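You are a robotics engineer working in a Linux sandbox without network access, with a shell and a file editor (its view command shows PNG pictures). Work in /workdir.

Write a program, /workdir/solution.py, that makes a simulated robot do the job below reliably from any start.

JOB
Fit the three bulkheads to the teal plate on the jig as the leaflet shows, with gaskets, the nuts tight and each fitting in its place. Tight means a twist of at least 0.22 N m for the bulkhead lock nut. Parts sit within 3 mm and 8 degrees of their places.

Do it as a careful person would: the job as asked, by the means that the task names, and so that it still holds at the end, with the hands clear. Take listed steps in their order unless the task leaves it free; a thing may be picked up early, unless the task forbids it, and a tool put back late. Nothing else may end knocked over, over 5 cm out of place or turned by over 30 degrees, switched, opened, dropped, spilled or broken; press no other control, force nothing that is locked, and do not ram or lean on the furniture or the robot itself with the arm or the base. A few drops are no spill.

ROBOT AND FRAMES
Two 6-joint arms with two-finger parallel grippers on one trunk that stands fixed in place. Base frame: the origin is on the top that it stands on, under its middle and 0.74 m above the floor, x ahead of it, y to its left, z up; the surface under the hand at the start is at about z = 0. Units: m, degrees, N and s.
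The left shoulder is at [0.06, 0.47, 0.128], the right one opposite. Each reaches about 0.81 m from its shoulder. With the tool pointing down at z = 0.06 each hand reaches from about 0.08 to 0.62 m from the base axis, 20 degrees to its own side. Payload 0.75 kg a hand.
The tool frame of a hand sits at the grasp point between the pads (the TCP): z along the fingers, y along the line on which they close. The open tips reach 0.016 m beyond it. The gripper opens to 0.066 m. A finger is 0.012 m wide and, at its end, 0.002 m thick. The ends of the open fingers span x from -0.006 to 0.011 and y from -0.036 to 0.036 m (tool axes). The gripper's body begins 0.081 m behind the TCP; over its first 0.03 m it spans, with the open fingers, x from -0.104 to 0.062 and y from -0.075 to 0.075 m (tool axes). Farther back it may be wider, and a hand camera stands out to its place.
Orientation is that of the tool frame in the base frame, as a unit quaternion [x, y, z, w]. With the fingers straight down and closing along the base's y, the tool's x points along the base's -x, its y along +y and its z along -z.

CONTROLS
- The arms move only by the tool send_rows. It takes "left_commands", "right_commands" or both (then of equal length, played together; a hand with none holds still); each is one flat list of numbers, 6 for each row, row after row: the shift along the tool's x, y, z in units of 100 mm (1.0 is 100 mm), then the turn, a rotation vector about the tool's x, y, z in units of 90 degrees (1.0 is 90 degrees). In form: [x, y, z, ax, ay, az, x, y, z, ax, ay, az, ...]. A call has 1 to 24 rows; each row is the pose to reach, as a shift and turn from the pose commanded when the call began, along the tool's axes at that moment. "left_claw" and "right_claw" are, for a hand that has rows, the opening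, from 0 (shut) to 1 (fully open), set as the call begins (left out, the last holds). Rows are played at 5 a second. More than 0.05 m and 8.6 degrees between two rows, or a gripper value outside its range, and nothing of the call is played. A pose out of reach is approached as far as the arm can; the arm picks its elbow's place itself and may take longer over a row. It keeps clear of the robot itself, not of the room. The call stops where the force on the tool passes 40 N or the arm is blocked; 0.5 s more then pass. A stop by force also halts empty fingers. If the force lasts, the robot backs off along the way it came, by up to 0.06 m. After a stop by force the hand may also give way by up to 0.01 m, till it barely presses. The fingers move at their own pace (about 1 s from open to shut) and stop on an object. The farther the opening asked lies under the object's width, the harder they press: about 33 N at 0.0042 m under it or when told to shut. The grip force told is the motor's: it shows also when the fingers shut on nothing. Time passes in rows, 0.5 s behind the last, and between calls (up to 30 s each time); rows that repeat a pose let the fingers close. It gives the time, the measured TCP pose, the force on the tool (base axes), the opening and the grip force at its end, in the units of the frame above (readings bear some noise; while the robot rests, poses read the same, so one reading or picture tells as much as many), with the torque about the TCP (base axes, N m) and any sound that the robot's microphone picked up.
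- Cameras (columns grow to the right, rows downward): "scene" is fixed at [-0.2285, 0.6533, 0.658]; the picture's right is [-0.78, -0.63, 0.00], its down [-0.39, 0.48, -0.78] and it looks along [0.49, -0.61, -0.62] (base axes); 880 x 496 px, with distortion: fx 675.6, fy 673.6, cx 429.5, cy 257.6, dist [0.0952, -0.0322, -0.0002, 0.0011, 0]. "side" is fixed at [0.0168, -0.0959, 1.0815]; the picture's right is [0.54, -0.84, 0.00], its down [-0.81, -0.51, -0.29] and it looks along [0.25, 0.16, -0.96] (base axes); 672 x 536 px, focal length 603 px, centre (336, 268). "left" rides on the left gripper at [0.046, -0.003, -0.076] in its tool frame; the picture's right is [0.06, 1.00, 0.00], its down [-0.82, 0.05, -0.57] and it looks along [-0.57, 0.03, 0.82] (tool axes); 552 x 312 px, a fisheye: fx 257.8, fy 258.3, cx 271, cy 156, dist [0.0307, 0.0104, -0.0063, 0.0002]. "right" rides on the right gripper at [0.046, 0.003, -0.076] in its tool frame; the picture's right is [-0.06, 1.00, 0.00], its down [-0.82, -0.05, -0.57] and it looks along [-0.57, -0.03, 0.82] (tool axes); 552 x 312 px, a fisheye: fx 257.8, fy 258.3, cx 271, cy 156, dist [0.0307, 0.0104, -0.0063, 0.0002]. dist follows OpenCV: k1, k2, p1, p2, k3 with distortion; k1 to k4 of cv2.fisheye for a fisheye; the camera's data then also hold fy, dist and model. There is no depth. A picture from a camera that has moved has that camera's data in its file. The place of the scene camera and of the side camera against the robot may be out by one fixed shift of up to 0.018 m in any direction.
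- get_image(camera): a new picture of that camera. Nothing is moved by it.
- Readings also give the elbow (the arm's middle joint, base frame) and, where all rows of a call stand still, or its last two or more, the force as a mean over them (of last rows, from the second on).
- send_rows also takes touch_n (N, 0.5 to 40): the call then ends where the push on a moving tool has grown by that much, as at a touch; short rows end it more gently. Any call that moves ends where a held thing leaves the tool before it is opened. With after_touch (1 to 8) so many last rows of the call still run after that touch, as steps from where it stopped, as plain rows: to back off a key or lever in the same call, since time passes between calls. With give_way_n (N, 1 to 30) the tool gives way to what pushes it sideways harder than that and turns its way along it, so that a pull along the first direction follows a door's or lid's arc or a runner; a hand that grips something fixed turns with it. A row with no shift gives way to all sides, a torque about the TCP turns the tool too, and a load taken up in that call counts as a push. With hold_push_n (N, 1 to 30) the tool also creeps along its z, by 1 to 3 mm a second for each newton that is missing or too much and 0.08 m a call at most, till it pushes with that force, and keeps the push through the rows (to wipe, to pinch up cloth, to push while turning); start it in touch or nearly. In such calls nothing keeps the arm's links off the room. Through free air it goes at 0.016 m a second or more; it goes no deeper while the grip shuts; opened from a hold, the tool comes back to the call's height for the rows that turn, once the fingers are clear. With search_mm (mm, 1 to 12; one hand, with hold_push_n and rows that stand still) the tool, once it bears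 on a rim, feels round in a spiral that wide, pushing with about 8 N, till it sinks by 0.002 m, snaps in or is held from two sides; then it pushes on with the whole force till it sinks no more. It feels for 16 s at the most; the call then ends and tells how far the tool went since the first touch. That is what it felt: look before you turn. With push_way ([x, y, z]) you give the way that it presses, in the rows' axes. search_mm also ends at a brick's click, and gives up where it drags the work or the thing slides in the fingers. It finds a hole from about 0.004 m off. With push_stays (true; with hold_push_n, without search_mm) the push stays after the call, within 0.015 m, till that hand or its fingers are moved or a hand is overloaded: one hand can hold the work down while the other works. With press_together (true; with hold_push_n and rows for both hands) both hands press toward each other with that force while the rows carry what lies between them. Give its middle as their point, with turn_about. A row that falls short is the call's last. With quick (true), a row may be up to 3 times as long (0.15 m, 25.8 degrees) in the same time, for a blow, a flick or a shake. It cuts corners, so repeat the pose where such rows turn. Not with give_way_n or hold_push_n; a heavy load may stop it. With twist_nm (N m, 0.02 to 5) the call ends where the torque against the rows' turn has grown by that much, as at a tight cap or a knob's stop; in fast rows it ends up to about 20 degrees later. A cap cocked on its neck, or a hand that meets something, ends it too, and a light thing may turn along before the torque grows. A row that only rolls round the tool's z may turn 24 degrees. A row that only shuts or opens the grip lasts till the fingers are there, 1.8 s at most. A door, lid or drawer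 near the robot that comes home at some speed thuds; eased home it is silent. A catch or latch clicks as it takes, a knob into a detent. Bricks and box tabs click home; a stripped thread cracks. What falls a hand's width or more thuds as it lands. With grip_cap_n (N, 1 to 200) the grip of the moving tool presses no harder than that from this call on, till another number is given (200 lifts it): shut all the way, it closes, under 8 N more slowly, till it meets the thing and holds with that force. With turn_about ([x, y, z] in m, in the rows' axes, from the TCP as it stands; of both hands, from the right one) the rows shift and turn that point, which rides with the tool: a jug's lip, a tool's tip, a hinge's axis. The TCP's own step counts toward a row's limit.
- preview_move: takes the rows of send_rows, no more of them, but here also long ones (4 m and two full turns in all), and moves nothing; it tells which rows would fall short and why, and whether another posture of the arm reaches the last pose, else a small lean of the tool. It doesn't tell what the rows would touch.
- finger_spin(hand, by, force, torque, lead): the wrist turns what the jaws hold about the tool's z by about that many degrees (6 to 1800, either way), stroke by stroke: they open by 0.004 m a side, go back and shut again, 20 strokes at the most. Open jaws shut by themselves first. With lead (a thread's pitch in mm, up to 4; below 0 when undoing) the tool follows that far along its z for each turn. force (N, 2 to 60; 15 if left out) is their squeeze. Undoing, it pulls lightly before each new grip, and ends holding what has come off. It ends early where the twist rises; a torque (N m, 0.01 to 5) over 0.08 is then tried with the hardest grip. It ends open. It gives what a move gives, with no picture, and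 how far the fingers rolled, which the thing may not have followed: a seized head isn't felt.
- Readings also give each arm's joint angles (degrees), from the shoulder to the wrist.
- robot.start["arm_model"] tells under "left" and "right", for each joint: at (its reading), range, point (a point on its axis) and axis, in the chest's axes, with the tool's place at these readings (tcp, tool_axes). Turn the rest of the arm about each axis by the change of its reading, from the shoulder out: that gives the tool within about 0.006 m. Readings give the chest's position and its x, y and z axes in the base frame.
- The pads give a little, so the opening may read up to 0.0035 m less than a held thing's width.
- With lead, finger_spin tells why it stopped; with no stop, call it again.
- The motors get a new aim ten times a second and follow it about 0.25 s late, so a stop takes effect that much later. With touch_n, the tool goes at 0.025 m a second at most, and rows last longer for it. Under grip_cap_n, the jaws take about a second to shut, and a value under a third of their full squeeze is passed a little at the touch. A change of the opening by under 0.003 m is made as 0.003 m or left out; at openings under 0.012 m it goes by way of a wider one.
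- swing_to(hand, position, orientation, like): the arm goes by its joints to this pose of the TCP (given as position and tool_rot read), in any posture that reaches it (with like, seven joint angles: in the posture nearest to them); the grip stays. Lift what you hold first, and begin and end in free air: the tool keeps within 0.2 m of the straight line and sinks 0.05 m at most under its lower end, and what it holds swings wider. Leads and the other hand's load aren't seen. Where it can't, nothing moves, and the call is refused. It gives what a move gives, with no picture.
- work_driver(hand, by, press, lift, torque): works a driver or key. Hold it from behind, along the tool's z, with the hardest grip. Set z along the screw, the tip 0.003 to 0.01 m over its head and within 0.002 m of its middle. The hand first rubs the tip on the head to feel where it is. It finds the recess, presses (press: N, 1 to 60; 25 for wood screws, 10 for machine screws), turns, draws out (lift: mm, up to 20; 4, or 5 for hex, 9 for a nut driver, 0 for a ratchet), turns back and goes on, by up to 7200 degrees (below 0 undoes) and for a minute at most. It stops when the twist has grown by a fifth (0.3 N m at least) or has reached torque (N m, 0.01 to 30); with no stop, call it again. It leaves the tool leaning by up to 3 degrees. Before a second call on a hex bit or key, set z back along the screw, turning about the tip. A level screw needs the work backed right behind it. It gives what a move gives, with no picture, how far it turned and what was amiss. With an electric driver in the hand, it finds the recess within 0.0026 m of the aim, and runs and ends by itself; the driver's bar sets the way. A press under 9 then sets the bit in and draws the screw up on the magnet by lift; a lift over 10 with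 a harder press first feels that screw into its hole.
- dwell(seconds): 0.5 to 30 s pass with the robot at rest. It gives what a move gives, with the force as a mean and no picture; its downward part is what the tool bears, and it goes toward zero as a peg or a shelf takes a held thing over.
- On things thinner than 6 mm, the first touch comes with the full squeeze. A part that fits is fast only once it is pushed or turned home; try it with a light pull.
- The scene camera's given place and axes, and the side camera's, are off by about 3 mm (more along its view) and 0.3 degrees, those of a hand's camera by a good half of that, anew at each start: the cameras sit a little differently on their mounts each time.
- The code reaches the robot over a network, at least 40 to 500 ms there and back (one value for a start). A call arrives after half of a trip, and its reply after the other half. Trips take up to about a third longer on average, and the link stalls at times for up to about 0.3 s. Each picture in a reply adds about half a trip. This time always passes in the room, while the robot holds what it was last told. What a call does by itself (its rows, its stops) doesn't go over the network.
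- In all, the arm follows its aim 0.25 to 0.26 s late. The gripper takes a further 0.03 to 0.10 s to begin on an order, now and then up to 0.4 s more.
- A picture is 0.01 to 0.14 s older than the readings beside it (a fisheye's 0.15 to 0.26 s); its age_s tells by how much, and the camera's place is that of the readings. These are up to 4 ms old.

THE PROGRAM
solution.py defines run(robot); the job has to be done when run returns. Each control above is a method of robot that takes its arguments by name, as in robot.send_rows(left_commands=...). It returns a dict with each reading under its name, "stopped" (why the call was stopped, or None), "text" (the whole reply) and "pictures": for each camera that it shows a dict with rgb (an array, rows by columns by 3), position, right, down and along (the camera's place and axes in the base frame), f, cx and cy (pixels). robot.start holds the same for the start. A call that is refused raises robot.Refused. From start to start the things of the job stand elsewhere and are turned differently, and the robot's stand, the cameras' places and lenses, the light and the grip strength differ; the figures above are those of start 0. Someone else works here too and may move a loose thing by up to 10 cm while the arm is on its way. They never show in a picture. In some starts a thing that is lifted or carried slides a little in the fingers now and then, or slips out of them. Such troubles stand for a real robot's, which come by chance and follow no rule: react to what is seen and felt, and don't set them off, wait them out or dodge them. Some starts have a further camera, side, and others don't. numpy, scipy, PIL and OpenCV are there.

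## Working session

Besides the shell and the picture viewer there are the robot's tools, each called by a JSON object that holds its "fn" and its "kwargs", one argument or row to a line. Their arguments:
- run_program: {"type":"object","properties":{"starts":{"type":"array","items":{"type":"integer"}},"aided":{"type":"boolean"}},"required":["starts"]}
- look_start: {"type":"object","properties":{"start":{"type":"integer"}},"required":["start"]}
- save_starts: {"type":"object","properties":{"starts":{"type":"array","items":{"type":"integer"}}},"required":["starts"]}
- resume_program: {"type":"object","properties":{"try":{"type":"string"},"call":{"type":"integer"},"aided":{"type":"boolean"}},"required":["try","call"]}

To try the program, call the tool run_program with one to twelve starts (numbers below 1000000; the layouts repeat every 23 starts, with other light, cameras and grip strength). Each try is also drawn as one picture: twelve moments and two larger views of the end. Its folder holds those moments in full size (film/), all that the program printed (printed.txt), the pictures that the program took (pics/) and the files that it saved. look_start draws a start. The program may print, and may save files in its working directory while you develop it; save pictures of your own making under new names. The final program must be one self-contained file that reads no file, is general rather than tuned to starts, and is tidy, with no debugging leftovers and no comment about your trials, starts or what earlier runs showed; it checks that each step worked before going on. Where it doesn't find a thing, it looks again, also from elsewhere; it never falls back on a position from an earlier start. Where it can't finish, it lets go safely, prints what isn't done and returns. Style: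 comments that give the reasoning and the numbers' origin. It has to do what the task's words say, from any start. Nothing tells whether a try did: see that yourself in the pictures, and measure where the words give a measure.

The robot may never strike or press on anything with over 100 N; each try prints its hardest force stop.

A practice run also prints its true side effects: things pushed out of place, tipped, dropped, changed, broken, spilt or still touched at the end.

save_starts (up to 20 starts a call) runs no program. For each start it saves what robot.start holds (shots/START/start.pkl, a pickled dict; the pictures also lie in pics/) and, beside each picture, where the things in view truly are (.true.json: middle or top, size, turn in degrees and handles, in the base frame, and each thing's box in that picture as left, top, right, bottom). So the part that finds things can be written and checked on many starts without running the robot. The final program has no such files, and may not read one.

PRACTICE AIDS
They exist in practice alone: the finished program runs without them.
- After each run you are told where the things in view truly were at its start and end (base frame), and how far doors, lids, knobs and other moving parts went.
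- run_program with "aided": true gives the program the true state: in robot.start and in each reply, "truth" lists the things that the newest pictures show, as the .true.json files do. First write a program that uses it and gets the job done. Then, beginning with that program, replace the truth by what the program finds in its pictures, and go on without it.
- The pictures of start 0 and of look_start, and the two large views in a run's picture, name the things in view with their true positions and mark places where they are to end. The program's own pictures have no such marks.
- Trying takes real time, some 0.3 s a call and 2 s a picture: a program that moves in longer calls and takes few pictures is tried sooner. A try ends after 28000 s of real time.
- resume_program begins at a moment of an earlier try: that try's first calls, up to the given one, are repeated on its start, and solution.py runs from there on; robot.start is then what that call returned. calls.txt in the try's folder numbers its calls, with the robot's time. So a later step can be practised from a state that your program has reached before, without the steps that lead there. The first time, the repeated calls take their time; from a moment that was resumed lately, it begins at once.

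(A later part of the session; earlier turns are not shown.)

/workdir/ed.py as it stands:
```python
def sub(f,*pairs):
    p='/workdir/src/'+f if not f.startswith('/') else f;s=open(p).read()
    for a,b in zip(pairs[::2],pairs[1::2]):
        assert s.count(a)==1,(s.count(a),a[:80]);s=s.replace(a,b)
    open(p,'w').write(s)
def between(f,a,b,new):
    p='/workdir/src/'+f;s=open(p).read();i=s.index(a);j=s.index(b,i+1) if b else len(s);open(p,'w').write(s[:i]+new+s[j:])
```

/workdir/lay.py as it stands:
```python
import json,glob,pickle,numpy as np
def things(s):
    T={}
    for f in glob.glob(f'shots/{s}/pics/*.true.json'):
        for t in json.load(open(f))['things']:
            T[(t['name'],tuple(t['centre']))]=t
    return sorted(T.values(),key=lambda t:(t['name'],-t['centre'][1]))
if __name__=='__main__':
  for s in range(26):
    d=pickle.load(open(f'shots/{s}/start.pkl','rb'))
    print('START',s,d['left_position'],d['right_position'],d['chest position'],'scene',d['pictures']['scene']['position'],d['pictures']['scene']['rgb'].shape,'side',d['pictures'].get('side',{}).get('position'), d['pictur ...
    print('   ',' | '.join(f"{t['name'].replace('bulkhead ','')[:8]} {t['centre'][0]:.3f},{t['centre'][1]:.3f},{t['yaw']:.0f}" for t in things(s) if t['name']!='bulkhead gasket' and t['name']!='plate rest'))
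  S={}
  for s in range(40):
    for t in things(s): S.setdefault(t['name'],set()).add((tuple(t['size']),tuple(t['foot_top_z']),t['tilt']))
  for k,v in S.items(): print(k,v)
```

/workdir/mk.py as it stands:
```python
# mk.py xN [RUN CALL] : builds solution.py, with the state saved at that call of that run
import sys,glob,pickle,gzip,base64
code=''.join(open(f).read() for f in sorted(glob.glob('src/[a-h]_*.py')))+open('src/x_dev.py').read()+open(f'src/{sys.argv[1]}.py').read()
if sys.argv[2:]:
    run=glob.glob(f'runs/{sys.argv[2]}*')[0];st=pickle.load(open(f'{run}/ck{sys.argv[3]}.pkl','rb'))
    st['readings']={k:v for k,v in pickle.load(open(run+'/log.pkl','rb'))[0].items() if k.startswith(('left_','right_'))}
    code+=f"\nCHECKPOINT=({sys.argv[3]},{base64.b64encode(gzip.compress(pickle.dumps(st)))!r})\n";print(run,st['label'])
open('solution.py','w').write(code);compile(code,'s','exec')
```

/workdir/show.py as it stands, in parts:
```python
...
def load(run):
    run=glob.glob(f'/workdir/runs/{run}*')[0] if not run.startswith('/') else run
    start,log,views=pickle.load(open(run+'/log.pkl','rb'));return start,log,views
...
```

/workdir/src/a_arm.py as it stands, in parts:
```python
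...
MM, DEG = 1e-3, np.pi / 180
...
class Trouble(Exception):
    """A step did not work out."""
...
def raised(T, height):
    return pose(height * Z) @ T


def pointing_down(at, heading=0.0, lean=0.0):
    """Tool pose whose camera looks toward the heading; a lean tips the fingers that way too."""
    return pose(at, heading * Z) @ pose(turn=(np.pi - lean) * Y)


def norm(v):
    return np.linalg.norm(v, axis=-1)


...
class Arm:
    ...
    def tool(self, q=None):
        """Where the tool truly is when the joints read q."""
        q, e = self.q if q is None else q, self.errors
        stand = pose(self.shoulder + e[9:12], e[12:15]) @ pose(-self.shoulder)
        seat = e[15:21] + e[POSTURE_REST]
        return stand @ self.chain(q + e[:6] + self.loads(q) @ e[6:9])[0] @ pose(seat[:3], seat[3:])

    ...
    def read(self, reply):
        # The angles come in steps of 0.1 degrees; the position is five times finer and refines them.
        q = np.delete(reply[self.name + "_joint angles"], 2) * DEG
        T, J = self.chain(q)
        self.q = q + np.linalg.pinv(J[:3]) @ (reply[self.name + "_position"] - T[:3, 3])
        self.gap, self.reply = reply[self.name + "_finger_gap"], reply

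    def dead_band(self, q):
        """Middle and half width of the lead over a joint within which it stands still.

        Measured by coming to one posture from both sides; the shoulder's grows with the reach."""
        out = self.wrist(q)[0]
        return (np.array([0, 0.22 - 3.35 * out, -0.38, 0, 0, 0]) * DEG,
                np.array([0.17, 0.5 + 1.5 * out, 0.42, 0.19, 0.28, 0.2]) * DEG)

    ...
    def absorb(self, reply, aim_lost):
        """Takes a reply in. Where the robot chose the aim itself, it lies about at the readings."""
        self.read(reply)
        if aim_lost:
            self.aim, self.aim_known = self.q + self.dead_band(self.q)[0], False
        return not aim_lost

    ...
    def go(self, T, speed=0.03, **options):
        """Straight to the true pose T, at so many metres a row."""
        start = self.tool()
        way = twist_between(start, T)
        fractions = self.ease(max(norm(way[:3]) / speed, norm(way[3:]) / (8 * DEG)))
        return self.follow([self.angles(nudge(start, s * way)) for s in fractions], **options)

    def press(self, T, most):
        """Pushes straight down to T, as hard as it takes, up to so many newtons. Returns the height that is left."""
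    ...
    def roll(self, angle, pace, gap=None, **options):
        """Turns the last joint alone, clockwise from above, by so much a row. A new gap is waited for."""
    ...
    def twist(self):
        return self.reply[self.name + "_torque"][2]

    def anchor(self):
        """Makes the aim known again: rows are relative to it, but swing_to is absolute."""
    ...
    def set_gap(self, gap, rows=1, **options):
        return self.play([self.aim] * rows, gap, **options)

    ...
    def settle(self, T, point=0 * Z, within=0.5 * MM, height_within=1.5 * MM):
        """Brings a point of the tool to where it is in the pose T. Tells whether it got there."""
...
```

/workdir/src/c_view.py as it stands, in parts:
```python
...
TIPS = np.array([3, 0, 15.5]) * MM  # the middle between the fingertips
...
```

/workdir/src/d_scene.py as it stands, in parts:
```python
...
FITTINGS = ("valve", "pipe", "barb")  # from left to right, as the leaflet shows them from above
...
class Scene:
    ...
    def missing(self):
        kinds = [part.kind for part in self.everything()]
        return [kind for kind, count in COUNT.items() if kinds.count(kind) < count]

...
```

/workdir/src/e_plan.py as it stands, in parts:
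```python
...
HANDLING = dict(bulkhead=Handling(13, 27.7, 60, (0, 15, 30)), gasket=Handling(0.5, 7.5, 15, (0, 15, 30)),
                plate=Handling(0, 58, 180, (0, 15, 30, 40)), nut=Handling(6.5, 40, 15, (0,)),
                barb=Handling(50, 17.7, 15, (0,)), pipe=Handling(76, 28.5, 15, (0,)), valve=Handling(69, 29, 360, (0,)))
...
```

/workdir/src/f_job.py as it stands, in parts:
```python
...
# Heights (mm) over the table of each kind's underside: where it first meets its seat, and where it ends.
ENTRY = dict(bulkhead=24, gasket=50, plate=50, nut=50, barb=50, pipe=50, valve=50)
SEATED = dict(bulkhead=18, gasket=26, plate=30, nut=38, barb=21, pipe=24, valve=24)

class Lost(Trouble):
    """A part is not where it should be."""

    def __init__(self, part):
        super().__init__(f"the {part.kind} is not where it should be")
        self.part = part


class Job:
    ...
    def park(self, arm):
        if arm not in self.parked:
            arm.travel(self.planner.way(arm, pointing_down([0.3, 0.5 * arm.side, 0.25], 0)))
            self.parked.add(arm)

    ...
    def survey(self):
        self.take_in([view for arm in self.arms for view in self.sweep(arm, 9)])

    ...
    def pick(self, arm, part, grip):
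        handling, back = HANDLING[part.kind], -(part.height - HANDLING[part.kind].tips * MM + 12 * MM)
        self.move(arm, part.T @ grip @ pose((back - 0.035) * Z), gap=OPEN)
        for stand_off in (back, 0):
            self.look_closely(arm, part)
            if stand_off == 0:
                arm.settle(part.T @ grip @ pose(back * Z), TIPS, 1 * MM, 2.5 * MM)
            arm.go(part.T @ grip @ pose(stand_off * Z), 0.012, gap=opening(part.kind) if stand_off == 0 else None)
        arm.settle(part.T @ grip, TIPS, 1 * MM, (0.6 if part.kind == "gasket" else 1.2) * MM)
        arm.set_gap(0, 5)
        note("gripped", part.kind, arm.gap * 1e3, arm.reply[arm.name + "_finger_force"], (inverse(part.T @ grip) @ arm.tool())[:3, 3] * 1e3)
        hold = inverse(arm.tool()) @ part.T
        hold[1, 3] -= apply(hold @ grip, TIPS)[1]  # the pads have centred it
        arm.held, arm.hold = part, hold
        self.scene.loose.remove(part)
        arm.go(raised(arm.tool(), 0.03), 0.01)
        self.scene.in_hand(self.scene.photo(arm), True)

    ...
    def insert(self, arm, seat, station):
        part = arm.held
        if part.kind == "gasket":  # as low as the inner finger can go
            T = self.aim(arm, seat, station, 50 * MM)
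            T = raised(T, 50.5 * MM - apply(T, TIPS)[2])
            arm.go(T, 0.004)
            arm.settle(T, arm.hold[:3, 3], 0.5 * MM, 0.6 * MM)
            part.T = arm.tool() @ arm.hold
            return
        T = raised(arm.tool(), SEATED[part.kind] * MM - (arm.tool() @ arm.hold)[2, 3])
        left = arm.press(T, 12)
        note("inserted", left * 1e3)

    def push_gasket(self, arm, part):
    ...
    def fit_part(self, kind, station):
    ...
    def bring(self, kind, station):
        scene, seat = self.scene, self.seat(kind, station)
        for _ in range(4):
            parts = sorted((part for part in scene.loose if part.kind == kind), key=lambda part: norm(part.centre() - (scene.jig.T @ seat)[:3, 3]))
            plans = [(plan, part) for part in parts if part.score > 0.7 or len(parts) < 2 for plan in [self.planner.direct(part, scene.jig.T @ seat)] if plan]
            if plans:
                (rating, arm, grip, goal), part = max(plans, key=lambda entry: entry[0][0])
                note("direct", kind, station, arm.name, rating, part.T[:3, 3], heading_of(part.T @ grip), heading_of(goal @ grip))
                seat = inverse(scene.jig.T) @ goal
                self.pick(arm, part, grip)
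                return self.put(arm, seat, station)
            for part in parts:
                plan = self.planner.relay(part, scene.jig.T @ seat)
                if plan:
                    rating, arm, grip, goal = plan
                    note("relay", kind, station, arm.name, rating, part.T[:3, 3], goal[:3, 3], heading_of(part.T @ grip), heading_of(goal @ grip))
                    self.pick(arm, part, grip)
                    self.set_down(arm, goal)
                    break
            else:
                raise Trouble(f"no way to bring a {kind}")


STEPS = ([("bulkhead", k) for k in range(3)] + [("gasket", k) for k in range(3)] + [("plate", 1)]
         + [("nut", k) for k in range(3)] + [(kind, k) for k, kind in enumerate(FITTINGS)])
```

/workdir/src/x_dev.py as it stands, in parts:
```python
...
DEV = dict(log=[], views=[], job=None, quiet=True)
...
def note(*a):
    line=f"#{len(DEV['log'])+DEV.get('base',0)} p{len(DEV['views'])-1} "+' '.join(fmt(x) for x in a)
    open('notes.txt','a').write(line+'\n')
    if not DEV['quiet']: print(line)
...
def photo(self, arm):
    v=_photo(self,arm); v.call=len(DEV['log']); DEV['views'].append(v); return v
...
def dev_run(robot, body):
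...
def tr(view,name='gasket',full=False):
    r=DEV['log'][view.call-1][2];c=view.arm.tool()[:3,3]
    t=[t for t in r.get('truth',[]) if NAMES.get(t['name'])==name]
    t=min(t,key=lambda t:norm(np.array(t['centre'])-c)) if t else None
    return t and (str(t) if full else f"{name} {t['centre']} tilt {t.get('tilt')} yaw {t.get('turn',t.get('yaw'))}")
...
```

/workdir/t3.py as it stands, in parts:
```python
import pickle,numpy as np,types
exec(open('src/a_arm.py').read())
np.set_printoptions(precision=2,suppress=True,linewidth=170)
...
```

```bash
cd /workdir && sed -n '/left /,$p' runs/022*/notes.txt | cut -c1-220
```

```text
#302 p4 left 6.11
#303 p4 fwd 85.80 [2.1 1.0 0.1] 84.70 39.00 10.60 [1.6 5.2 2.0] tw 0.03
#304 p4 back 85.80 [-0.046 0.578 0.147] -84.90 49.00 0.10 [0.7 1.0 -0.8] tw -0.02
#305 p4 fwd 255.50 [1.7 1.0 0.3] 84.80 40.30 8.80 [0.0 -2.4 -1.3] tw 0.03
#306 p4 back 255.50 [-0.7 0.3 0.5] -84.90 49.30 0.10 [0.5 1.0 0.0] tw 0.00
#309 p4 fwd 425.20 [1.3 1.2 -1.1] 84.50 40.00 8.20 [-0.9 -3.4 1.0] tw 0.08
#310 p4 back 425.20 [-0.5 0.4 -0.8] -85.00 49.00 0.10 [-0.3 -1.4 -1.3] tw 0.01
#313 p4 fwd 594.80 [1.0 1.3 -2.5] 84.60 39.30 8.00 [-0.9 -0.9 0.1] tw 0.00
#314 p4 back 594.80 [0.1 0.1 -2.2] -85.00 49.30 0.10 [-0.2 0.9 -1.9] tw -0.06
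#316 p4 fwd 764.40 [1.4 1.4 -3.9] 84.60 40.50 8.50 [-1.1 -2.0 -0.3] tw 0.07
#317 p4 back 764.40 [-0.5 -0.1 -3.5] -84.80 49.50 0.00 [-0.1 -3.1 -3.0] tw -0.06
#318 p4 fwd 933.30 [1.4 1.3 -3.5] 84.10 39.30 7.80 [0.8 6.7 0.7] tw 0.11
#319 p4 back 933.30 [-0.2 -0.3 -3.6] -85.00 49.30 0.00 [-0.3 1.7 -0.6] tw -0.06
#321 p4 fwd 1102.70 [2.8 -0.1 -4.8] 84.20 40.50 8.30 [0.9 -1.3 0.2] tw 0.22
#322 p4 back 1102.70 [0.2 -0.2 -4.9] -85.00 49.50 0.10 [-0.7 -3.4 -2.6] tw -0.03
#324 p4 STOP send_rows stopped in row 5 (right hand): the torque grew by the amount asked; the commanded pose is now the measured one
#324 p4 fwd 1112.60 [2.2 -2.3 -5.9] -75.30 39.80 9.50 [0.7 -0.1 1.0] tw -0.19
#325 p5 nut [0.158, -0.085, 0.045] tilt 0 yaw 143.0
#326 p5 back 1112.60 [3.1 -2.2 -5.7] -136.00 49.50 0.00 [0.4 1.3 1.2] tw -0.10
#327 p5 shut 1112.60 [2.0 -1.1 -5.4] -135.90 39.50 29.70 [-2.0 -0.7 0.0] tw -0.10
#328 p5 slow 1112.60 [2.0 -1.0 -5.5] -135.50 39.30 30.50 [0.0 2.5 -0.3] tw 0.03
#329 p5 slow 1112.60 [1.9 -0.9 -5.5] -134.90 39.30 29.80 [0.4 5.3 0.5] tw 0.07
#330 p5 slow 1112.60 [1.9 -0.9 -5.5] -134.60 39.30 30.00 [0.6 4.9 1.1] tw 0.25
#331 p5 slow 1112.60 [1.8 -0.9 -5.5] -133.90 39.30 29.80 [1.2 4.2 0.8] tw 0.35
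#332 p6 nut [0.158, -0.085, 0.046] tilt 0 yaw 142.0
#333 p6 slow 1112.60 [1.8 -1.1 -5.5] -133.00 39.30 30.00 [1.4 3.7 0.9] tw 0.41
#334 p6 slow 1112.60 [1.8 -1.1 -5.5] -132.10 39.30 29.90 [-0.1 3.9 0.2] tw 0.44
#335 p6 slow 1112.60 [1.7 -1.1 -5.5] -131.10 39.30 29.90 [0.2 2.7 0.7] tw 0.47
#336 p6 slow 1112.60 [1.6 -1.1 -5.5] -130.20 39.30 30.00 [1.2 3.6 -0.4] tw 0.53
#337 p7 nut [0.158, -0.085, 0.046] tilt 1 yaw 138.0
#338 p7 slow 1112.60 [1.7 -1.2 -5.4] -126.90 39.30 29.50 [1.2 2.5 -0.2] tw 0.65
#339 p7 slow 1112.60 [2.3 -0.9 -5.5] -122.80 39.50 30.40 [-0.6 -3.4 0.4] tw 0.72
#340 p7 slow 1112.60 [3.9 -1.0 -5.2] -117.50 38.50 27.70 [1.5 2.0 0.1] tw 0.30
#341 p7 slow 1112.60 [5.2 -1.0 -5.0] -113.60 38.20 26.60 [3.7 3.8 1.2] tw 0.32
#342 p8 nut [0.157, -0.085, 0.046] tilt 2 yaw 135.0
#343 p8 slow 1112.60 [6.0 -1.5 -5.0] -110.20 38.00 26.20 [5.2 9.9 4.3] tw 0.46
#344 p8 slow 1112.60 [7.9 -1.7 -4.6] -105.10 37.20 30.30 [4.3 1.0 0.0] tw 0.28
#345 p8 slow 1112.60 [10.5 -3.0 -4.2] -101.00 33.50 28.50 [6.5 -1.8 0.5] tw 0.06
#346 p8 slow 1112.60 [11.3 -3.6 -3.7] -97.10 31.80 29.10 [5.6 -3.7 1.5] tw 0.19
#347 p9 nut [0.156, -0.085, 0.047] tilt 4 yaw 134.0
#348 p9 slow 1112.60 [14.3 -5.0 -3.3] -92.70 25.50 27.30 [9.2 -6.7 3.1] tw 0.07
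#349 p9 slow 1112.60 [16.0 -6.6 -3.8] -89.30 22.50 25.60 [10.2 -2.8 6.0] tw 0.31
#350 p9 slow 1112.60 [16.7 -7.6 -3.9] -85.20 20.50 25.20 [10.6 -6.8 6.2] tw 0.22
#351 p9 STOP send_rows stopped in row 7 (right hand): the held thing left the tool; the commanded pose is now the measured one
#351 p9 slow 1112.60 [20.5 -7.7 -2.6] -80.50 0.00 23.50 [1.7 3.0 0.4] tw -0.03
#352 p10 nut [0.156, -0.085, 0.047] tilt 3 yaw 135.0
#353 p10 slow 1112.60 [20.6 -7.7 -2.6] -76.60 0.00 23.40 [0.3 -3.3 -1.4] tw 0.05
#354 p10 slow 1112.60 [21.2 -7.9 -2.7] -72.70 0.00 24.00 [0.5 -1.0 -1.4] tw 0.00
#355 p10 slow 1112.60 [21.2 -7.9 -2.6] -68.80 0.00 23.10 [0.5 -2.4 -0.8] tw 0.00
#356 p10 slow 1112.60 [21.2 -7.9 -2.7] -64.70 0.00 23.50 [1.3 1.7 0.0] tw 0.00
#357 p11 nut [0.158, -0.085, 0.045] tilt 0 yaw 136.0
```

```bash
cd /workdir && python - <<'E'
from ed import *
sub('a_arm.py','''        """Takes a reply in. Where the robot chose the aim itself, it lies about at the readings."""
        self.read(reply)
        if aim_lost:
            self.aim, self.aim_known = self.q + self.dead_band(self.q)[0], False
''','''        """Takes a reply in. After a stop the robot aims at its readings, and sags into the dead band."""
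        self.read(reply)
        if aim_lost:
            middle, half = self.dead_band(self.q)
            self.aim, self.aim_known = self.q + np.clip(0, middle - half, middle + half), False
''')
sub('f_job.py',"nut=50, barb=50, pipe=50, valve=50)","nut=50, barb=53, pipe=53, valve=53)",
"arm.set_gap(0, 5)","arm.set_gap(0, 5, grip_cap_n=200)",
"""        left = arm.press(T, 12)
        note("inserted", left * 1e3)
""","""        left = arm.press(raised(T, -10 * MM) if part.kind in FITTINGS else T, dict(nut=0, bulkhead=5, plate=10).get(part.kind, 25))
        note("inserted", left * 1e3)
        if part.kind == "nut":
            self.screw(arm, left)

    def screw(self, arm, rise):
        \"\"\"Runs the held nut down from so high over the plate, stroke by stroke, and tightens it.\"\"\"
        T, turned = arm.tool(), 0
        axis = (T @ arm.hold)[:2, 3]
        for _ in range(14):
            # A light grip slips at about 0.25 N m, so meeting the plate at speed does no harm.
            start, far = arm.q[5], rise - turned / (2 * np.pi) * THREAD > 1.3 * THREAD
            free = arm.roll(np.clip(STROKE / 2 + arm.side * start, 30 * DEG, STROKE), (20 if far else 8) * DEG, 0, grip_cap_n=10, twist_nm=0.13)
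            free, turned = free and arm.twist() < 0.16, turned + abs(arm.q[5] - start)
            note("stroke", turned / DEG, arm.twist(), arm.gap * 1e3, (arm.tool()[:2, 3] - axis) * 1e3)
            arm.roll(max(arm.side * arm.q[5] - STROKE / 2, -STROKE), 22 * DEG, 50 * MM)
            goal = arm.tool()
            goal[:3, 3] = np.r_[axis, T[2, 3] - min(rise, turned / (2 * np.pi) * THREAD)]
            arm.settle(goal, 0 * Z, 1 * MM, 1 * MM)
            if not free and self.tighten(arm):
                return
        raise Trouble("the nut does not get tight")

    @staticmethod
    def tighten(arm):
        \"\"\"With the hardest grip, in steps that let the twist be read. Tells whether it is tight.\"\"\"
        arm.roll(0, 1, 0, grip_cap_n=200)
        for _ in range(14):
            arm.roll((2 if arm.twist() < 0.2 else 1) * DEG, 1 * DEG)
            note("tighten", arm.twist(), arm.gap * 1e3)
            if arm.twist() > TIGHT:
                return True
        return False
""",
"class Lost(","""THREAD, STROKE = 2 * MM, 170 * DEG  # the nut's advance in a turn, and the wrist's turn in one go
TIGHT = 0.36  # N m as read: the 0.22 asked, 0.05 of the joint's friction, and a margin. The pads roll off at 0.7.


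class Lost(""")
E
cat > src/x13.py <<'E'
def body(job):
    if not job.scene.jig:
        job.survey();note('missing',str(job.scene.missing()),len(job.scene.loose))
    for kind,k in STEPS[len(job.scene.built):]:
        job.fit_part(kind,k);note('TRUE',tr(DEV['views'][-1],kind))
    for arm in job.arms: job.park(arm)
def run(robot): dev_run(robot,body)
E
python mk.py x13 019 279
```

```text
runs/019_start1 nuts
```

{"fn": "resume_program", "kwargs": {
  "try": "019_start1",
  "call": 279,
  "aided": true
}}

```text
start 1: the program ran to its end; ended at 705 s after 67 calls; force stops 0; side effects: none; picture: runs/023_start1/film.png
truly, at the start (base frame, m): bulkhead plate middle [0.193, 0.333, 0.024], turned -95.0 degrees; small bulkhead middle [0.044, 0.118, 0.016], turned 116.0 degrees; bulkhead gasket middle [0.264, 0.078, 0.019], turned -94.0 degrees; small bulkhead middle [0.328, 0.153, 0.016], turned -93.0 degrees; bulkhead gasket middle [0.26, 0.008, 0.019], turned -94.0 degrees; small bulkhead middle [0.329, 0.301, 0.016], turned 3.0 degrees; bulkhead gasket middle [0.255, -0.062, 0.019], turned -94.0 degrees; drain valve middle [0.41, -0.297, 0.044], turned 104.0 degrees; overflow pipe middle [0.132, -0.359, 0.048], turned 140.0 degrees; return barb middle [0.281, -0.418, 0.037], turned -34.0 degrees; bulkhead lock nut middle [0.023, -0.265, 0.008], turned 172.0 degrees; bulkhead lock nut middle [0.09, -0.104, 0.008], turned 158.0 degrees; bulkhead lock nut middle [0.319, -0.207, 0.008], turned -73.0 degrees; bulkhead leaflet middle [0.487, 0.096, 0.133], turned -94.0 degrees; gasket board middle [0.26, 0.008, 0.009], turned -94.0 degrees; fitting board middle [0.225, -0.28, 0.014], turned -90.0 degrees
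truly, at the end (base frame, m): bulkhead plate middle [0.159, -0.001, 0.034], turned -90.0 degrees; small bulkhead middle [0.158, -0.001, 0.034], turned 90.0 degrees; small bulkhead middle [0.158, -0.085, 0.034], turned -150.0 degrees; small bulkhead middle [0.158, 0.084, 0.034], turned -30.0 degrees; drain valve middle [0.41, -0.297, 0.044], turned 104.0 degrees; overflow pipe middle [0.132, -0.359, 0.048], turned 140.0 degrees; return barb middle [0.281, -0.418, 0.037], turned -34.0 degrees; bulkhead lock nut middle [0.023, -0.265, 0.008], turned 172.0 degrees; bulkhead lock nut middle [0.158, 0.084, 0.049], turned -28.0 degrees; bulkhead lock nut middle [0.319, -0.207, 0.008], turned -73.0 degrees; gasket board middle [0.26, 0.008, 0.009], turned -94.0 degrees; plate rest middle [0.193, 0.333, 0.01], turned -95.0 degrees; bulkhead leaflet middle [0.487, 0.096, 0.133], turned -94.0 degrees; fitting board middle [0.225, -0.28, 0.014], turned -90.0 degrees
 far else 8) * DEG, 0, grip_cap_n=10, twist_nm=0.13)
  File "solution.py", line 254, in roll
    reply = self.robot.send_rows(**options)
  File "solution.py", line 1585, in call
    try: r=getattr(s.robot,name)(**k)
           ~~~~~~~~~~~~~~~~~~~~~^^^^^
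    return self._answer()
           ~~~~~~~~~~~~^^
Refused: commands must be a list of 6 to 144 entries
```

```bash
cd /workdir && grep -v -E "calibrated" runs/023*/notes.txt | cut -c1-125
```

```text
#279 p-1 == nut 0
#279 p-1 relay nut 0 right 1.82 [0.096 -0.104 0.000] [0.345 0.000 0.000] h-0/l0 h150/l0
#289 p1 gripped nut 39.30 29.60 [0.1 -0.0 -1.0]
#291 p2 hold 0.54 0.76 [0.4 -0.2 -0.4 0.1 -0.9 0.0]
#296 p3 set down [-1.1 -0.1 -0.4 0.0 -0.0 -0.2]
#298 p3 relay nut 0 left 1.73 [0.345 0.000 0.000] [0.345 0.000 0.000] h-150/l0 h-150/l0
#308 p5 gripped nut 39.00 30.20 [0.9 -0.4 0.8]
#310 p6 hold 0.20 0.70 [-1.2 -0.3 0.4 0.1 0.5 0.0]
#314 p7 set down [-0.5 -0.0 0.4 -0.0 -0.1 0.1]
#316 p7 direct nut 0 left 1.85 [0.345 0.000 0.000] h-150/l0 h-75/l0
#324 p9 gripped nut 39.00 29.90 [0.3 0.1 0.8]
#326 p10 hold 0.38 0.64 [-0.5 -0.3 -0.1 -0.0 -0.8 0.0]
#330 p11 hold 0.59 0.94 [-1.5 -0.0 1.7 -0.0 4.6 0.0]
#330 p11 line up True 0.81 0.94 [-0.3 -1.5 -20.8 -4.6 -1.2 0.1]
#333 p12 line up True 0.83 0.94 [0.1 0.4 0.5 -0.3 -0.1 0.0]
#334 p12 press 0 [0.0 -0.7 9.6 0.0 0.0 -0.1] [1.3 -3.4 0.1]
#335 p12 press 0 [0.6 -0.6 5.6 -0.2 -0.2 0.1] [0.6 -1.0 -0.2]
#336 p12 press 0 [0.5 -1.4 4.7 -0.6 -0.2 -0.2] [0.1 1.5 2.1]
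#337 p12 inserted 4.70
#338 p12 stroke 82.40 0.05 39.30 [-0.9 3.4]
#341 p12 stroke 251.50 0.08 39.80 [-2.4 0.8]
#343 p12 stroke 420.30 0.12 40.30 [-3.7 -0.5]
Traceback (most recent call last):
  File "solution.py", line 1634, in dev_run
    try: body(job)
         ~~~~^^^^^
  File "solution.py", line 1647, in body
    job.fit_part(kind,k);note('TRUE',tr(DEV['views'][-1],kind))
    ~~~~~~~~~~~~^^^^^^^^
  File "solution.py", line 1614, in fit_part
    checkpoint(self,a);note('==',*a);return _fit_part(self,*a)
                                            ~~~~~~~~~^^^^^^^^^
  File "solution.py", line 1534, in fit_part
    return self.bring(kind, station)
           ~~~~~~~~~~^^^^^^^^^^^^^^^
  File "solution.py", line 1550, in bring
    return self.put(arm, seat, station)
           ~~~~~~~~^^^^^^^^^^^^^^^^^^^^
  File "solution.py", line 1440, in put
    self.insert(arm, seat, station)
    ~~~~~~~~~~~^^^^^^^^^^^^^^^^^^^^
  File "solution.py", line 1477, in insert
    self.screw(arm, left)
    ~~~~~~~~~~^^^^^^^^^^^
  File "solution.py", line 1486, in screw
    free = arm.roll(np.clip(STROKE / 2 + arm.side * start, 30 * DEG, STROKE), (20 if far else 8) * DEG, 0, grip_cap_n=10, twi
  File "solution.py", line 254, in roll
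    reply = self.robot.send_rows(**options)
  File "solution.py", line 1585, in call
    try: r=getattr(s.robot,name)(**k)
           ~~~~~~~~~~~~~~~~~~~~~^^^^^
Refused: commands must be a list of 6 to 144 entries
```

```bash
cd /workdir && python - <<'E'
from ed import *
between('f_job.py',"    def screw(self","    @staticmethod\n    def tighten",'''    def screw(self, arm):
        """Runs the nut down from where it rests on the thread, stroke by stroke, and tightens it."""
        axis, turned, free = (arm.tool() @ arm.hold)[:2, 3], 0, True
        for _ in range(14):
            arm.roll(max(arm.side * arm.q[5] - STROKE / 2, -STROKE), 22 * DEG, 50 * MM)
            rise, across = max(NUT_RISE - turned / (2 * np.pi) * THREAD, 0), arm.tool()[:2, 1]
            height = (SEATED["nut"] + HANDLING["nut"].tips) * MM + TIPS[2] + rise
            arm.settle(pointing_down(np.r_[axis, height], np.arctan2(-across[0], across[1])), 0 * Z, 1 * MM, 1 * MM)
            if not free and self.tighten(arm):
                return
            # A light grip slips at about 0.25 N m, so meeting the plate at speed does no harm.
            start = arm.q[5]
            free = arm.roll(STROKE, (20 if rise > 1.3 * THREAD else 10) * DEG, 0, grip_cap_n=10, twist_nm=0.13)
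            free, turned = free and arm.twist() < 0.16, turned + abs(arm.q[5] - start)
            note("stroke", turned / DEG, arm.twist(), arm.gap * 1e3, (arm.tool()[:2, 3] - axis) * 1e3)
        raise Trouble("the nut does not get tight")

''')
sub('f_job.py',"self.screw(arm, left)","self.screw(arm)","TIGHT = 0.36","NUT_RISE = 6.2 * MM  # it drops onto the stub to so high over the plate\nTIGHT = 0.36",
"for part in parts if part.score > 0.7 or len(parts) < 2 for plan","for part in parts for plan")
E
python mk.py x13 019 279
```

```text
runs/019_start1 nuts
```

{"fn": "resume_program", "kwargs": {
  "try": "019_start1",
  "call": 279,
  "aided": true
}}

```text
start 1: the program ran to its end; ended at 1398 s after 370 calls; force stops 0; side effects: none; picture: runs/024_start1/film.png
truly, at the start (base frame, m): bulkhead plate middle [0.193, 0.333, 0.024], turned -95.0 degrees; small bulkhead middle [0.044, 0.118, 0.016], turned 116.0 degrees; bulkhead gasket middle [0.264, 0.078, 0.019], turned -94.0 degrees; small bulkhead middle [0.328, 0.153, 0.016], turned -93.0 degrees; bulkhead gasket middle [0.26, 0.008, 0.019], turned -94.0 degrees; small bulkhead middle [0.329, 0.301, 0.016], turned 3.0 degrees; bulkhead gasket middle [0.255, -0.062, 0.019], turned -94.0 degrees; drain valve middle [0.41, -0.297, 0.044], turned 104.0 degrees; overflow pipe middle [0.132, -0.359, 0.048], turned 140.0 degrees; return barb middle [0.281, -0.418, 0.037], turned -34.0 degrees; bulkhead lock nut middle [0.023, -0.265, 0.008], turned 172.0 degrees; bulkhead lock nut middle [0.09, -0.104, 0.008], turned 158.0 degrees; bulkhead lock nut middle [0.319, -0.207, 0.008], turned -73.0 degrees; bulkhead leaflet middle [0.487, 0.096, 0.133], turned -94.0 degrees; gasket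 board middle [0.26, 0.008, 0.009], turned -94.0 degrees; fitting board middle [0.225, -0.28, 0.014], turned -90.0 degrees
truly, at the end (base frame, m): bulkhead plate middle [0.158, 0.0, 0.034], turned -90.0 degrees; small bulkhead middle [0.158, 0.0, 0.034], turned 87.0 degrees; small bulkhead middle [0.158, -0.084, 0.034], turned -151.0 degrees; small bulkhead middle [0.158, 0.085, 0.034], turned -33.0 degrees; drain valve middle [0.15, 0.084, 0.076], turned -90.0 degrees; overflow pipe middle [0.158, 0.0, 0.08], turned 142.0 degrees; return barb middle [0.158, -0.084, 0.069], turned 14.0 degrees; bulkhead lock nut middle [0.158, 0.0, 0.045], turned 140.0 degrees; bulkhead lock nut middle [0.158, 0.085, 0.045], turned 15.0 degrees; bulkhead lock nut middle [0.158, -0.084, 0.045], turned -49.0 degrees; plate rest middle [0.193, 0.333, 0.01], turned -95.0 degrees; fitting board middle [0.225, -0.28, 0.014], turned -90.0 degrees
```

```bash
cd /workdir && cat > n.py <<'E'
# n.py RUN [pattern] : notes, with runs of strokes, tighten and press folded
import sys,glob,re
for d in sorted(glob.glob(f'/workdir/runs/{sys.argv[1]}*')):
    out=[];last=None
    for l in open(d+'/notes.txt'):
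        l=l.rstrip();w=l.split(' ')
        k=w[2] if len(w)>2 and l[0]=='#' else None
        if k=='STOP' and 'torque grew' in l: out[-1]+=' (T)';continue
        if k in('stroke','tighten','press'):
            v={'stroke':lambda:f'{float(w[3]):.0f}:{w[4]}','tighten':lambda:w[3],'press':lambda:f'{w[3]}:{w[6]}'}[k]()
            if last==k: out[-1]+=' '+v
            else: out.append(f'{w[0]} {w[1]} {k} {v}')
        elif k=='calibrated' and '-v' not in sys.argv: continue
        else: out.append(l)
        last=k
    print(d);print('\n'.join(o[:170] for o in out if len(sys.argv)<3 or sys.argv[2]=='-v' or re.search(sys.argv[2],o)))
E
python n.py 024
```

```text
/workdir/runs/024_start1
#279 p-1 == nut 0
#279 p-1 relay nut 0 right 1.82 [0.096 -0.104 0.000] [0.345 0.000 0.000] h-0/l0 h150/l0
#288 p1 gripped nut 39.30 30.60 [-0.1 1.0 -0.7]
#290 p2 hold 0.42 0.67 [0.5 -0.2 -0.4 0.0 -0.9 0.0]
#295 p3 set down [-0.2 0.2 -0.6 0.0 -0.1 0.2]
#297 p3 direct nut 0 left 1.85 [0.345 0.000 0.000] h-150/l0 h-75/l0
#308 p5 gripped nut 39.00 29.90 [0.0 -0.1 0.3]
#310 p6 hold 0.31 0.62 [-0.7 -0.3 -0.0 -0.0 -0.9 0.0]
#314 p7 line up True 0.82 0.61 [0.1 -2.5 -21.9 -0.0 0.1 0.2]
#317 p8 line up True 0.83 0.61 [-0.2 -0.0 0.5 -0.3 0.3 0.2]
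#318 p8 press 0:10.1 0:6.8 0:6.4
#321 p8 inserted 6.36
#325 p8 stroke 170:0.10 339:0.10 509:0.08 678:0.06 848:0.10 1017:0.15 (T) 1098:-0.24
#360 p8 tighten 0.10 0.31 0.37
#367 p9 placed nut 0.91 [-0.1 0.3 0.0 0.2 0.4 0.0]
#367 p9 TRUE nut [0.158, 0.085, 0.045] tilt 0 yaw 15.0
#367 p9 == nut 1
#367 p9 direct nut 1 right 1.95 [0.025 -0.267 0.000] h98/l0 h75/l0
#381 p11 gripped nut 38.50 29.50 [-0.3 0.5 -1.0]
#383 p12 hold 0.43 0.84 [0.7 -0.3 -0.4 0.0 -1.3 0.0]
#386 p13 line up True 0.70 0.84 [-0.2 -0.5 -20.8 0.2 -0.3 0.0]
#400 p14 line up True 0.65 0.84 [0.8 -0.3 -0.0 -0.1 -0.5 0.1]
#402 p15 line up True 0.77 0.84 [-0.5 0.0 0.1 -0.0 -0.5 0.0]
#403 p15 press 0:10.9 0:6.7 0:6.1
#406 p15 inserted 6.13
#411 p15 stroke 169:0.11 339:0.03 509:0.07 678:0.10 847:0.07 1017:0.12 (T) 1111:-0.28
#448 p15 tighten 0.32 0.28 0.16 0.21 0.24 0.36 0.31 0.39
#460 p16 placed nut 0.87 [0.2 -0.4 0.1 -0.2 -0.6 0.0]
#460 p16 TRUE nut [0.158, 0.0, 0.045] tilt 0 yaw 140.0
#460 p16 == nut 2
#460 p16 direct nut 2 right 1.98 [0.323 -0.206 -0.000] h45/l0 h75/l0
#468 p18 gripped nut 39.80 29.90 [-0.7 0.2 -0.5]
#470 p19 hold 0.35 0.89 [0.5 -0.2 0.2 0.1 -0.7 0.0]
#473 p20 line up True 0.74 0.71 [1.0 -0.4 -20.6 0.0 -0.1 -0.4]
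#478 p21 line up True 0.76 0.71 [0.0 -0.5 0.4 -0.4 0.1 0.0]
#479 p21 press 0:11.2 0:9.7
#481 p21 inserted 9.70
#484 p21 stroke 169:0.04 339:0.04 509:0.07 678:0.00 848:0.06 1017:0.12 (T) 1089:-0.32
#518 p21 tighten 0.31 0.42
#524 p22 placed nut 0.90 [0.2 0.0 0.8 -0.3 -0.6 0.0]
#524 p22 TRUE nut [0.158, -0.084, 0.045] tilt 0 yaw -49.0
#524 p22 == valve 0
#524 p22 relay valve 0 right 1.88 [0.405 -0.297 0.006] [0.345 0.000 0.000] h28/l0 h45/l0
#533 p24 gripped valve 27.20 30.00 [-0.5 0.2 -0.6]
#535 p25 hold 0.29 0.58 [-3.5 -0.4 0.8 0.1 -2.5 0.0]
#539 p26 set down [2.1 0.5 1.9 0.2 -0.4 -0.0]
#541 p26 direct valve 0 left 1.82 [0.345 0.000 0.000] h-150/l0 h0/l0
#552 p28 gripped valve 28.00 29.50 [-0.1 -0.5 -0.3]
#554 p29 hold 0.17 0.60 [-1.6 0.7 -0.5 -0.7 -0.7 1.6]
#558 p30 line up True 0.79 0.62 [0.9 -2.7 -22.1 -0.2 -0.3 0.2]
#563 p31 line up True 0.82 0.62 [-0.1 -0.2 0.7 -0.2 -0.3 -0.1]
#564 p31 press 0:37.3 0:31.3 0:25.4 0:19.8 0:19.4 5:19.5 10:19.5 15:19.4 20:19.4 25:19.4
#574 p31 inserted 19.39
#578 p32 placed valve 0.55 [0.6 0.0 9.7 0.1 -1.9 -0.5]
#578 p32 TRUE valve [0.15, 0.084, 0.076] tilt 0 yaw -90.0
#578 p32 == pipe 1
#578 p32 direct pipe 1 right 1.95 [0.137 -0.356 0.001] h60/l0 h75/l0
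#586 p34 gripped pipe 27.50 30.00 [-0.2 -0.2 -0.9]
#588 p35 hold 0.44 0.91 [0.1 -0.2 0.9 -0.0 -0.4 -0.0]
#590 p36 line up True 0.70 0.65 [0.8 -0.9 -21.1 -0.2 0.1 -0.1]
#592 p37 line up True 0.71 0.65 [-0.0 0.4 -0.9 -0.0 -0.1 -0.1]
#593 p37 press 0:39.4 0:35.3 0:31.3 0:27.2 0:23.0 0:18.2 0:18.1 5:18.1 10:18.2 15:17.2 20:12.6 20:12.6 25:12.6
#606 p37 inserted 12.58
#610 p38 placed pipe 0.65 [0.2 0.5 0.5 -0.8 -0.2 0.0]
#610 p38 TRUE pipe [0.158, 0.0, 0.08] tilt 0 yaw 142.0
#610 p38 == barb 2
#610 p38 direct barb 2 right 1.98 [0.286 -0.417 -0.000] h15/l0 h75/l0
#619 p40 gripped barb 16.30 30.00 [-0.8 0.1 -0.7]
#621 p41 hold 0.51 0.64 [0.4 -0.1 0.5 -0.1 0.3 -0.0]
#623 p42 line up True 0.78 0.49 [0.2 0.2 -21.1 -0.0 -0.0 -0.2]
#631 p43 line up True 0.79 0.49 [0.1 -0.3 -0.4 -0.1 0.0 -0.4]
#632 p43 press 0:41.4 0:36.4 0:31.5 0:26.6 0:22.0 0:21.0 5:20.8 10:20.0 15:19.8 20:19.8 25:19.8
#643 p43 inserted 19.76
#647 p44 placed barb 0.77 [-0.0 0.7 9.7 1.2 0.4 0.0]
#647 p44 TRUE barb [0.158, -0.084, 0.069] tilt 0 yaw 14.0
```

View /workdir/runs/024_start1/film.png

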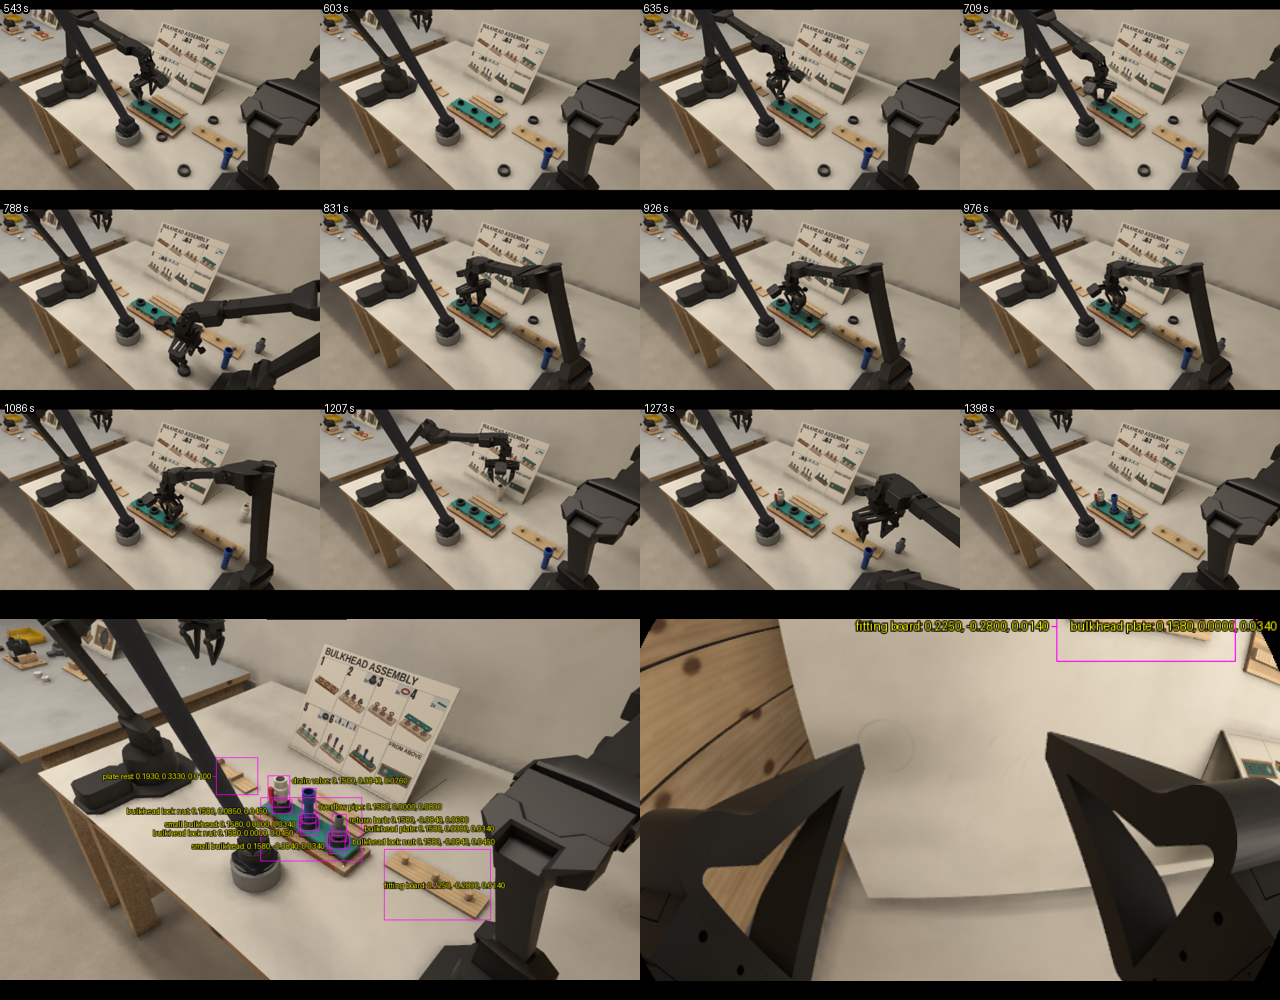

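```bash
cd /workdir && ls runs/024*/ runs/024*/film; python - <<'E'
import pickle
s,log,v=pickle.load(open('runs/024_start1/log.pkl','rb'))
import collections
print(collections.Counter(k for n,a,r in log for k in r if not k.startswith(('left_','right_'))))
print(set(l for n,a,r in log for l in r['text'].split('\n') if not l.startswith(('left_','right_','t:','chest','right j','left j'))))
E
```

```text
runs/024_start1/:
calls.txt
ck279.pkl
ck367.pkl
ck460.pkl
ck524.pkl
ck578.pkl
ck610.pkl
ck649.pkl
film
film.png
log.pkl
notes.txt
pics
printed.txt
solution.py

runs/024_start1/film:
00_543s.png
01_603s.png
02_635s.png
03_709s.png
04_788s.png
05_831s.png
06_926s.png
07_976s.png
08_1086s.png
09_1207s.png
10_1273s.png
11_1398s.png
Counter({'stopped': 370, 'text': 370, 'truth': 370, 'pictures': 370, 't': 325, 'chest position': 325, 'chest axes': 325, "right joints allow a turn about the tool's z of": 227, "left joints allow a turn about the tool's z of": 95, 'taken': 45, 'stopped in row 13 (left hand)': 1, 'stopped in row 15 (right hand)': 1, 'stopped in row 12 (right hand)': 1})
{'stopped in row 13 (left hand): the torque grew by the amount asked; the commanded pose is now the measured one', 'stopped in row 15 (right hand): the torque grew by the amount asked; the commanded pose is now the measured one', 'stopped in row 12 (right hand): the torque grew by the amount asked; the commanded pose is now the measured one', 'taken'}
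```

```bash
cd /workdir && grep -E "press (15|20|25)" runs/024*/notes.txt | cut -c1-100; ls v | head -80 | tr '\n' ' '; for r in 003_start3 004_start0 005_start0 007_start0; do echo $r $(ls runs/$r/pics | grep -c png); done
```

```text
#571 p31 press 15 [-0.4 0.4 19.4 -0.5 -0.2 -0.1] [-0.1 -0.8 19.6]
#572 p31 press 20 [-0.5 0.4 19.4 -0.5 -0.1 -0.1] [0.9 -4.9 28.7]
#573 p31 press 25 [-0.5 0.5 19.4 -0.5 -0.2 -0.1] [1.7 -5.6 34.4]
#602 p37 press 15 [-0.6 0.4 17.2 0.5 -0.1 0.2] [1.3 5.5 21.0]
#603 p37 press 20 [-0.5 -0.6 12.6 0.4 0.3 0.0] [-0.5 -1.8 15.6]
#604 p37 press 20 [-0.5 -0.6 12.6 0.5 0.3 -0.1] [1.1 9.5 27.3]
#605 p37 press 25 [-0.5 -0.2 12.6 0.7 0.1 -0.2] [-0.1 -5.4 23.1]
#640 p43 press 15 [0.1 0.3 19.8 0.8 -0.1 -0.2] [2.3 7.1 23.6]
#641 p43 press 20 [0.1 0.2 19.8 0.8 -0.1 -0.2] [0.9 5.3 26.4]
#642 p43 press 25 [0.1 0.2 19.8 0.8 -0.1 -0.2] [2.4 4.5 32.8]
a.png b.png n0.png n1.png s1.png s12.png s15.png s17.png s2.png s3.png s7.png s9.png 003_start3 4
004_start0 23
005_start0 80
007_start0 4
```

```bash
cd /workdir && cat > t12.py <<'E'
# picks the recorded hand pictures nearest to the leaflet's lower row
import glob,json,numpy as np,cv2
from lay import things
out=[]
for d in glob.glob('runs/*'):
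    st=int(d.split('start')[1]);L=[t for t in things(st%23) if 'leaflet' in t['name']]
    if not L: continue
    c=np.array(L[0]['centre'])+[-.04,-.05,-.06]
    for f in glob.glob(d+'/pics/*.json'):
        if 'true' in f or not('left' in f or 'right' in f): continue
        j=json.load(open(f))
        if 'position' not in j: continue
        o=c-np.array(j['position']);a=o@np.array(j['along'])/np.linalg.norm(o)
        if a>.8: out.append((np.linalg.norm(o),a,f))
for o in sorted(out)[:6]: print(o)
E
python t12.py
```

```text
(np.float64(0.19786785994698583), np.float64(0.9360891154815442), 'runs/024_start1/pics/600_right.json')
(np.float64(0.22633506135815548), np.float64(0.8672214495720567), 'runs/013_start1/pics/157_left.json')
(np.float64(0.2272197834696618), np.float64(0.8680119617591923), 'runs/014_start1/pics/122_left.json')
(np.float64(0.2574499757234403), np.float64(0.857257062774334), 'runs/005_start3/pics/025_left.json')
(np.float64(0.2630193909201373), np.float64(0.9947429316321507), 'runs/008_start1/pics/000_left.json')
(np.float64(0.2630193909201373), np.float64(0.9947429316321507), 'runs/010_start1/pics/000_left.json')
```

```bash
cd /workdir && cat > src/x14.py <<'E'
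def body(job):
    arm=job.arms[0];arm.anchor()
    for at,lean in (([.375,.06,.045],15),([.385,.06,.06],25),([.385,.15,.06],25),([.38,-.02,.06],25)):
        T=pointing_down(at,-4*DEG,lean*DEG)
        if arm.q[1]<20*DEG: arm.go(raised(T,.1))
        arm.go(T,.01);job.scene.photo(arm)
    arm.go(raised(T,.15))
def run(robot): dev_run(robot,body)
E
python mk.py x14
```

```text
(no output)
```

{"fn": "run_program", "kwargs": {
  "starts": [1],
  "aided": true
}}

```text
start 1: the program ran to its end; ended at 28 s after 12 calls; force stops 0; side effects: none; picture: runs/025_start1/film.png
truly, at the start (base frame, m): bulkhead plate middle [0.193, 0.333, 0.024], turned -95.0 degrees; small bulkhead middle [0.044, 0.118, 0.016], turned 116.0 degrees; bulkhead gasket middle [0.264, 0.078, 0.019], turned -94.0 degrees; small bulkhead middle [0.328, 0.153, 0.016], turned -93.0 degrees; bulkhead gasket middle [0.26, 0.008, 0.019], turned -94.0 degrees; small bulkhead middle [0.329, 0.301, 0.016], turned 3.0 degrees; bulkhead gasket middle [0.255, -0.062, 0.019], turned -94.0 degrees; drain valve middle [0.41, -0.297, 0.044], turned 104.0 degrees; overflow pipe middle [0.132, -0.359, 0.048], turned 140.0 degrees; return barb middle [0.281, -0.418, 0.037], turned -34.0 degrees; bulkhead lock nut middle [0.023, -0.265, 0.008], turned 172.0 degrees; bulkhead lock nut middle [0.09, -0.104, 0.008], turned 158.0 degrees; bulkhead lock nut middle [0.319, -0.207, 0.008], turned -73.0 degrees; bulkhead leaflet middle [0.487, 0.096, 0.133], turned -94.0 degrees; gasket board middle [0.26, 0.008, 0.009], turned -94.0 degrees; fitting board middle [0.225, -0.28, 0.014], turned -90.0 degrees
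truly, at the end (base frame, m): bulkhead plate middle [0.193, 0.333, 0.024], turned -95.0 degrees; small bulkhead middle [0.044, 0.118, 0.016], turned 116.0 degrees; bulkhead gasket middle [0.264, 0.078, 0.019], turned -94.0 degrees; small bulkhead middle [0.328, 0.153, 0.016], turned -93.0 degrees; bulkhead gasket middle [0.26, 0.008, 0.019], turned -94.0 degrees; small bulkhead middle [0.329, 0.301, 0.016], turned 3.0 degrees; bulkhead gasket middle [0.255, -0.062, 0.019], turned -94.0 degrees; drain valve middle [0.41, -0.297, 0.044], turned 104.0 degrees; overflow pipe middle [0.132, -0.359, 0.048], turned 140.0 degrees; return barb middle [0.281, -0.418, 0.037], turned -34.0 degrees; bulkhead lock nut middle [0.023, -0.265, 0.008], turned 172.0 degrees; bulkhead lock nut middle [0.09, -0.104, 0.008], turned 158.0 degrees; bulkhead lock nut middle [0.319, -0.207, 0.008], turned -73.0 degrees; bulkhead leaflet middle [0.487, 0.096, 0.133], turned -94.0 degrees; gasket board middle [0.26, 0.008, 0.009], turned -94.0 degrees; fitting board middle [0.225, -0.28, 0.014], turned -90.0 degrees
```

```bash
cd /workdir && python - <<'E'
import pickle,cv2,numpy as np
s,log,v=pickle.load(open('runs/025_start1/log.pkl','rb'))
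P=[r['pictures']['left']['rgb'][::-1,::-1,::-1] for n,k,r in log if n=='get_image']
s,log,v=pickle.load(open('runs/024_start1/log.pkl','rb'))
f=cv2.imread('runs/024_start1/film/11_1398s.png');print(f.shape)
ims=[cv2.resize(p[0:230,130:430],None,fx=2.4,fy=2.4,interpolation=cv2.INTER_CUBIC) for p in P[:3]]
h,w=f.shape[:2];ims.append(cv2.resize(f[int(.40*h):int(.72*h),int(.39*w):int(.62*w)],(720,552),interpolation=cv2.INTER_CUBIC))
cv2.imwrite('v/a.png',np.vstack([np.hstack(ims[:2]),np.hstack(ims[2:])]))
E
```

```text
(400, 640, 3)
```

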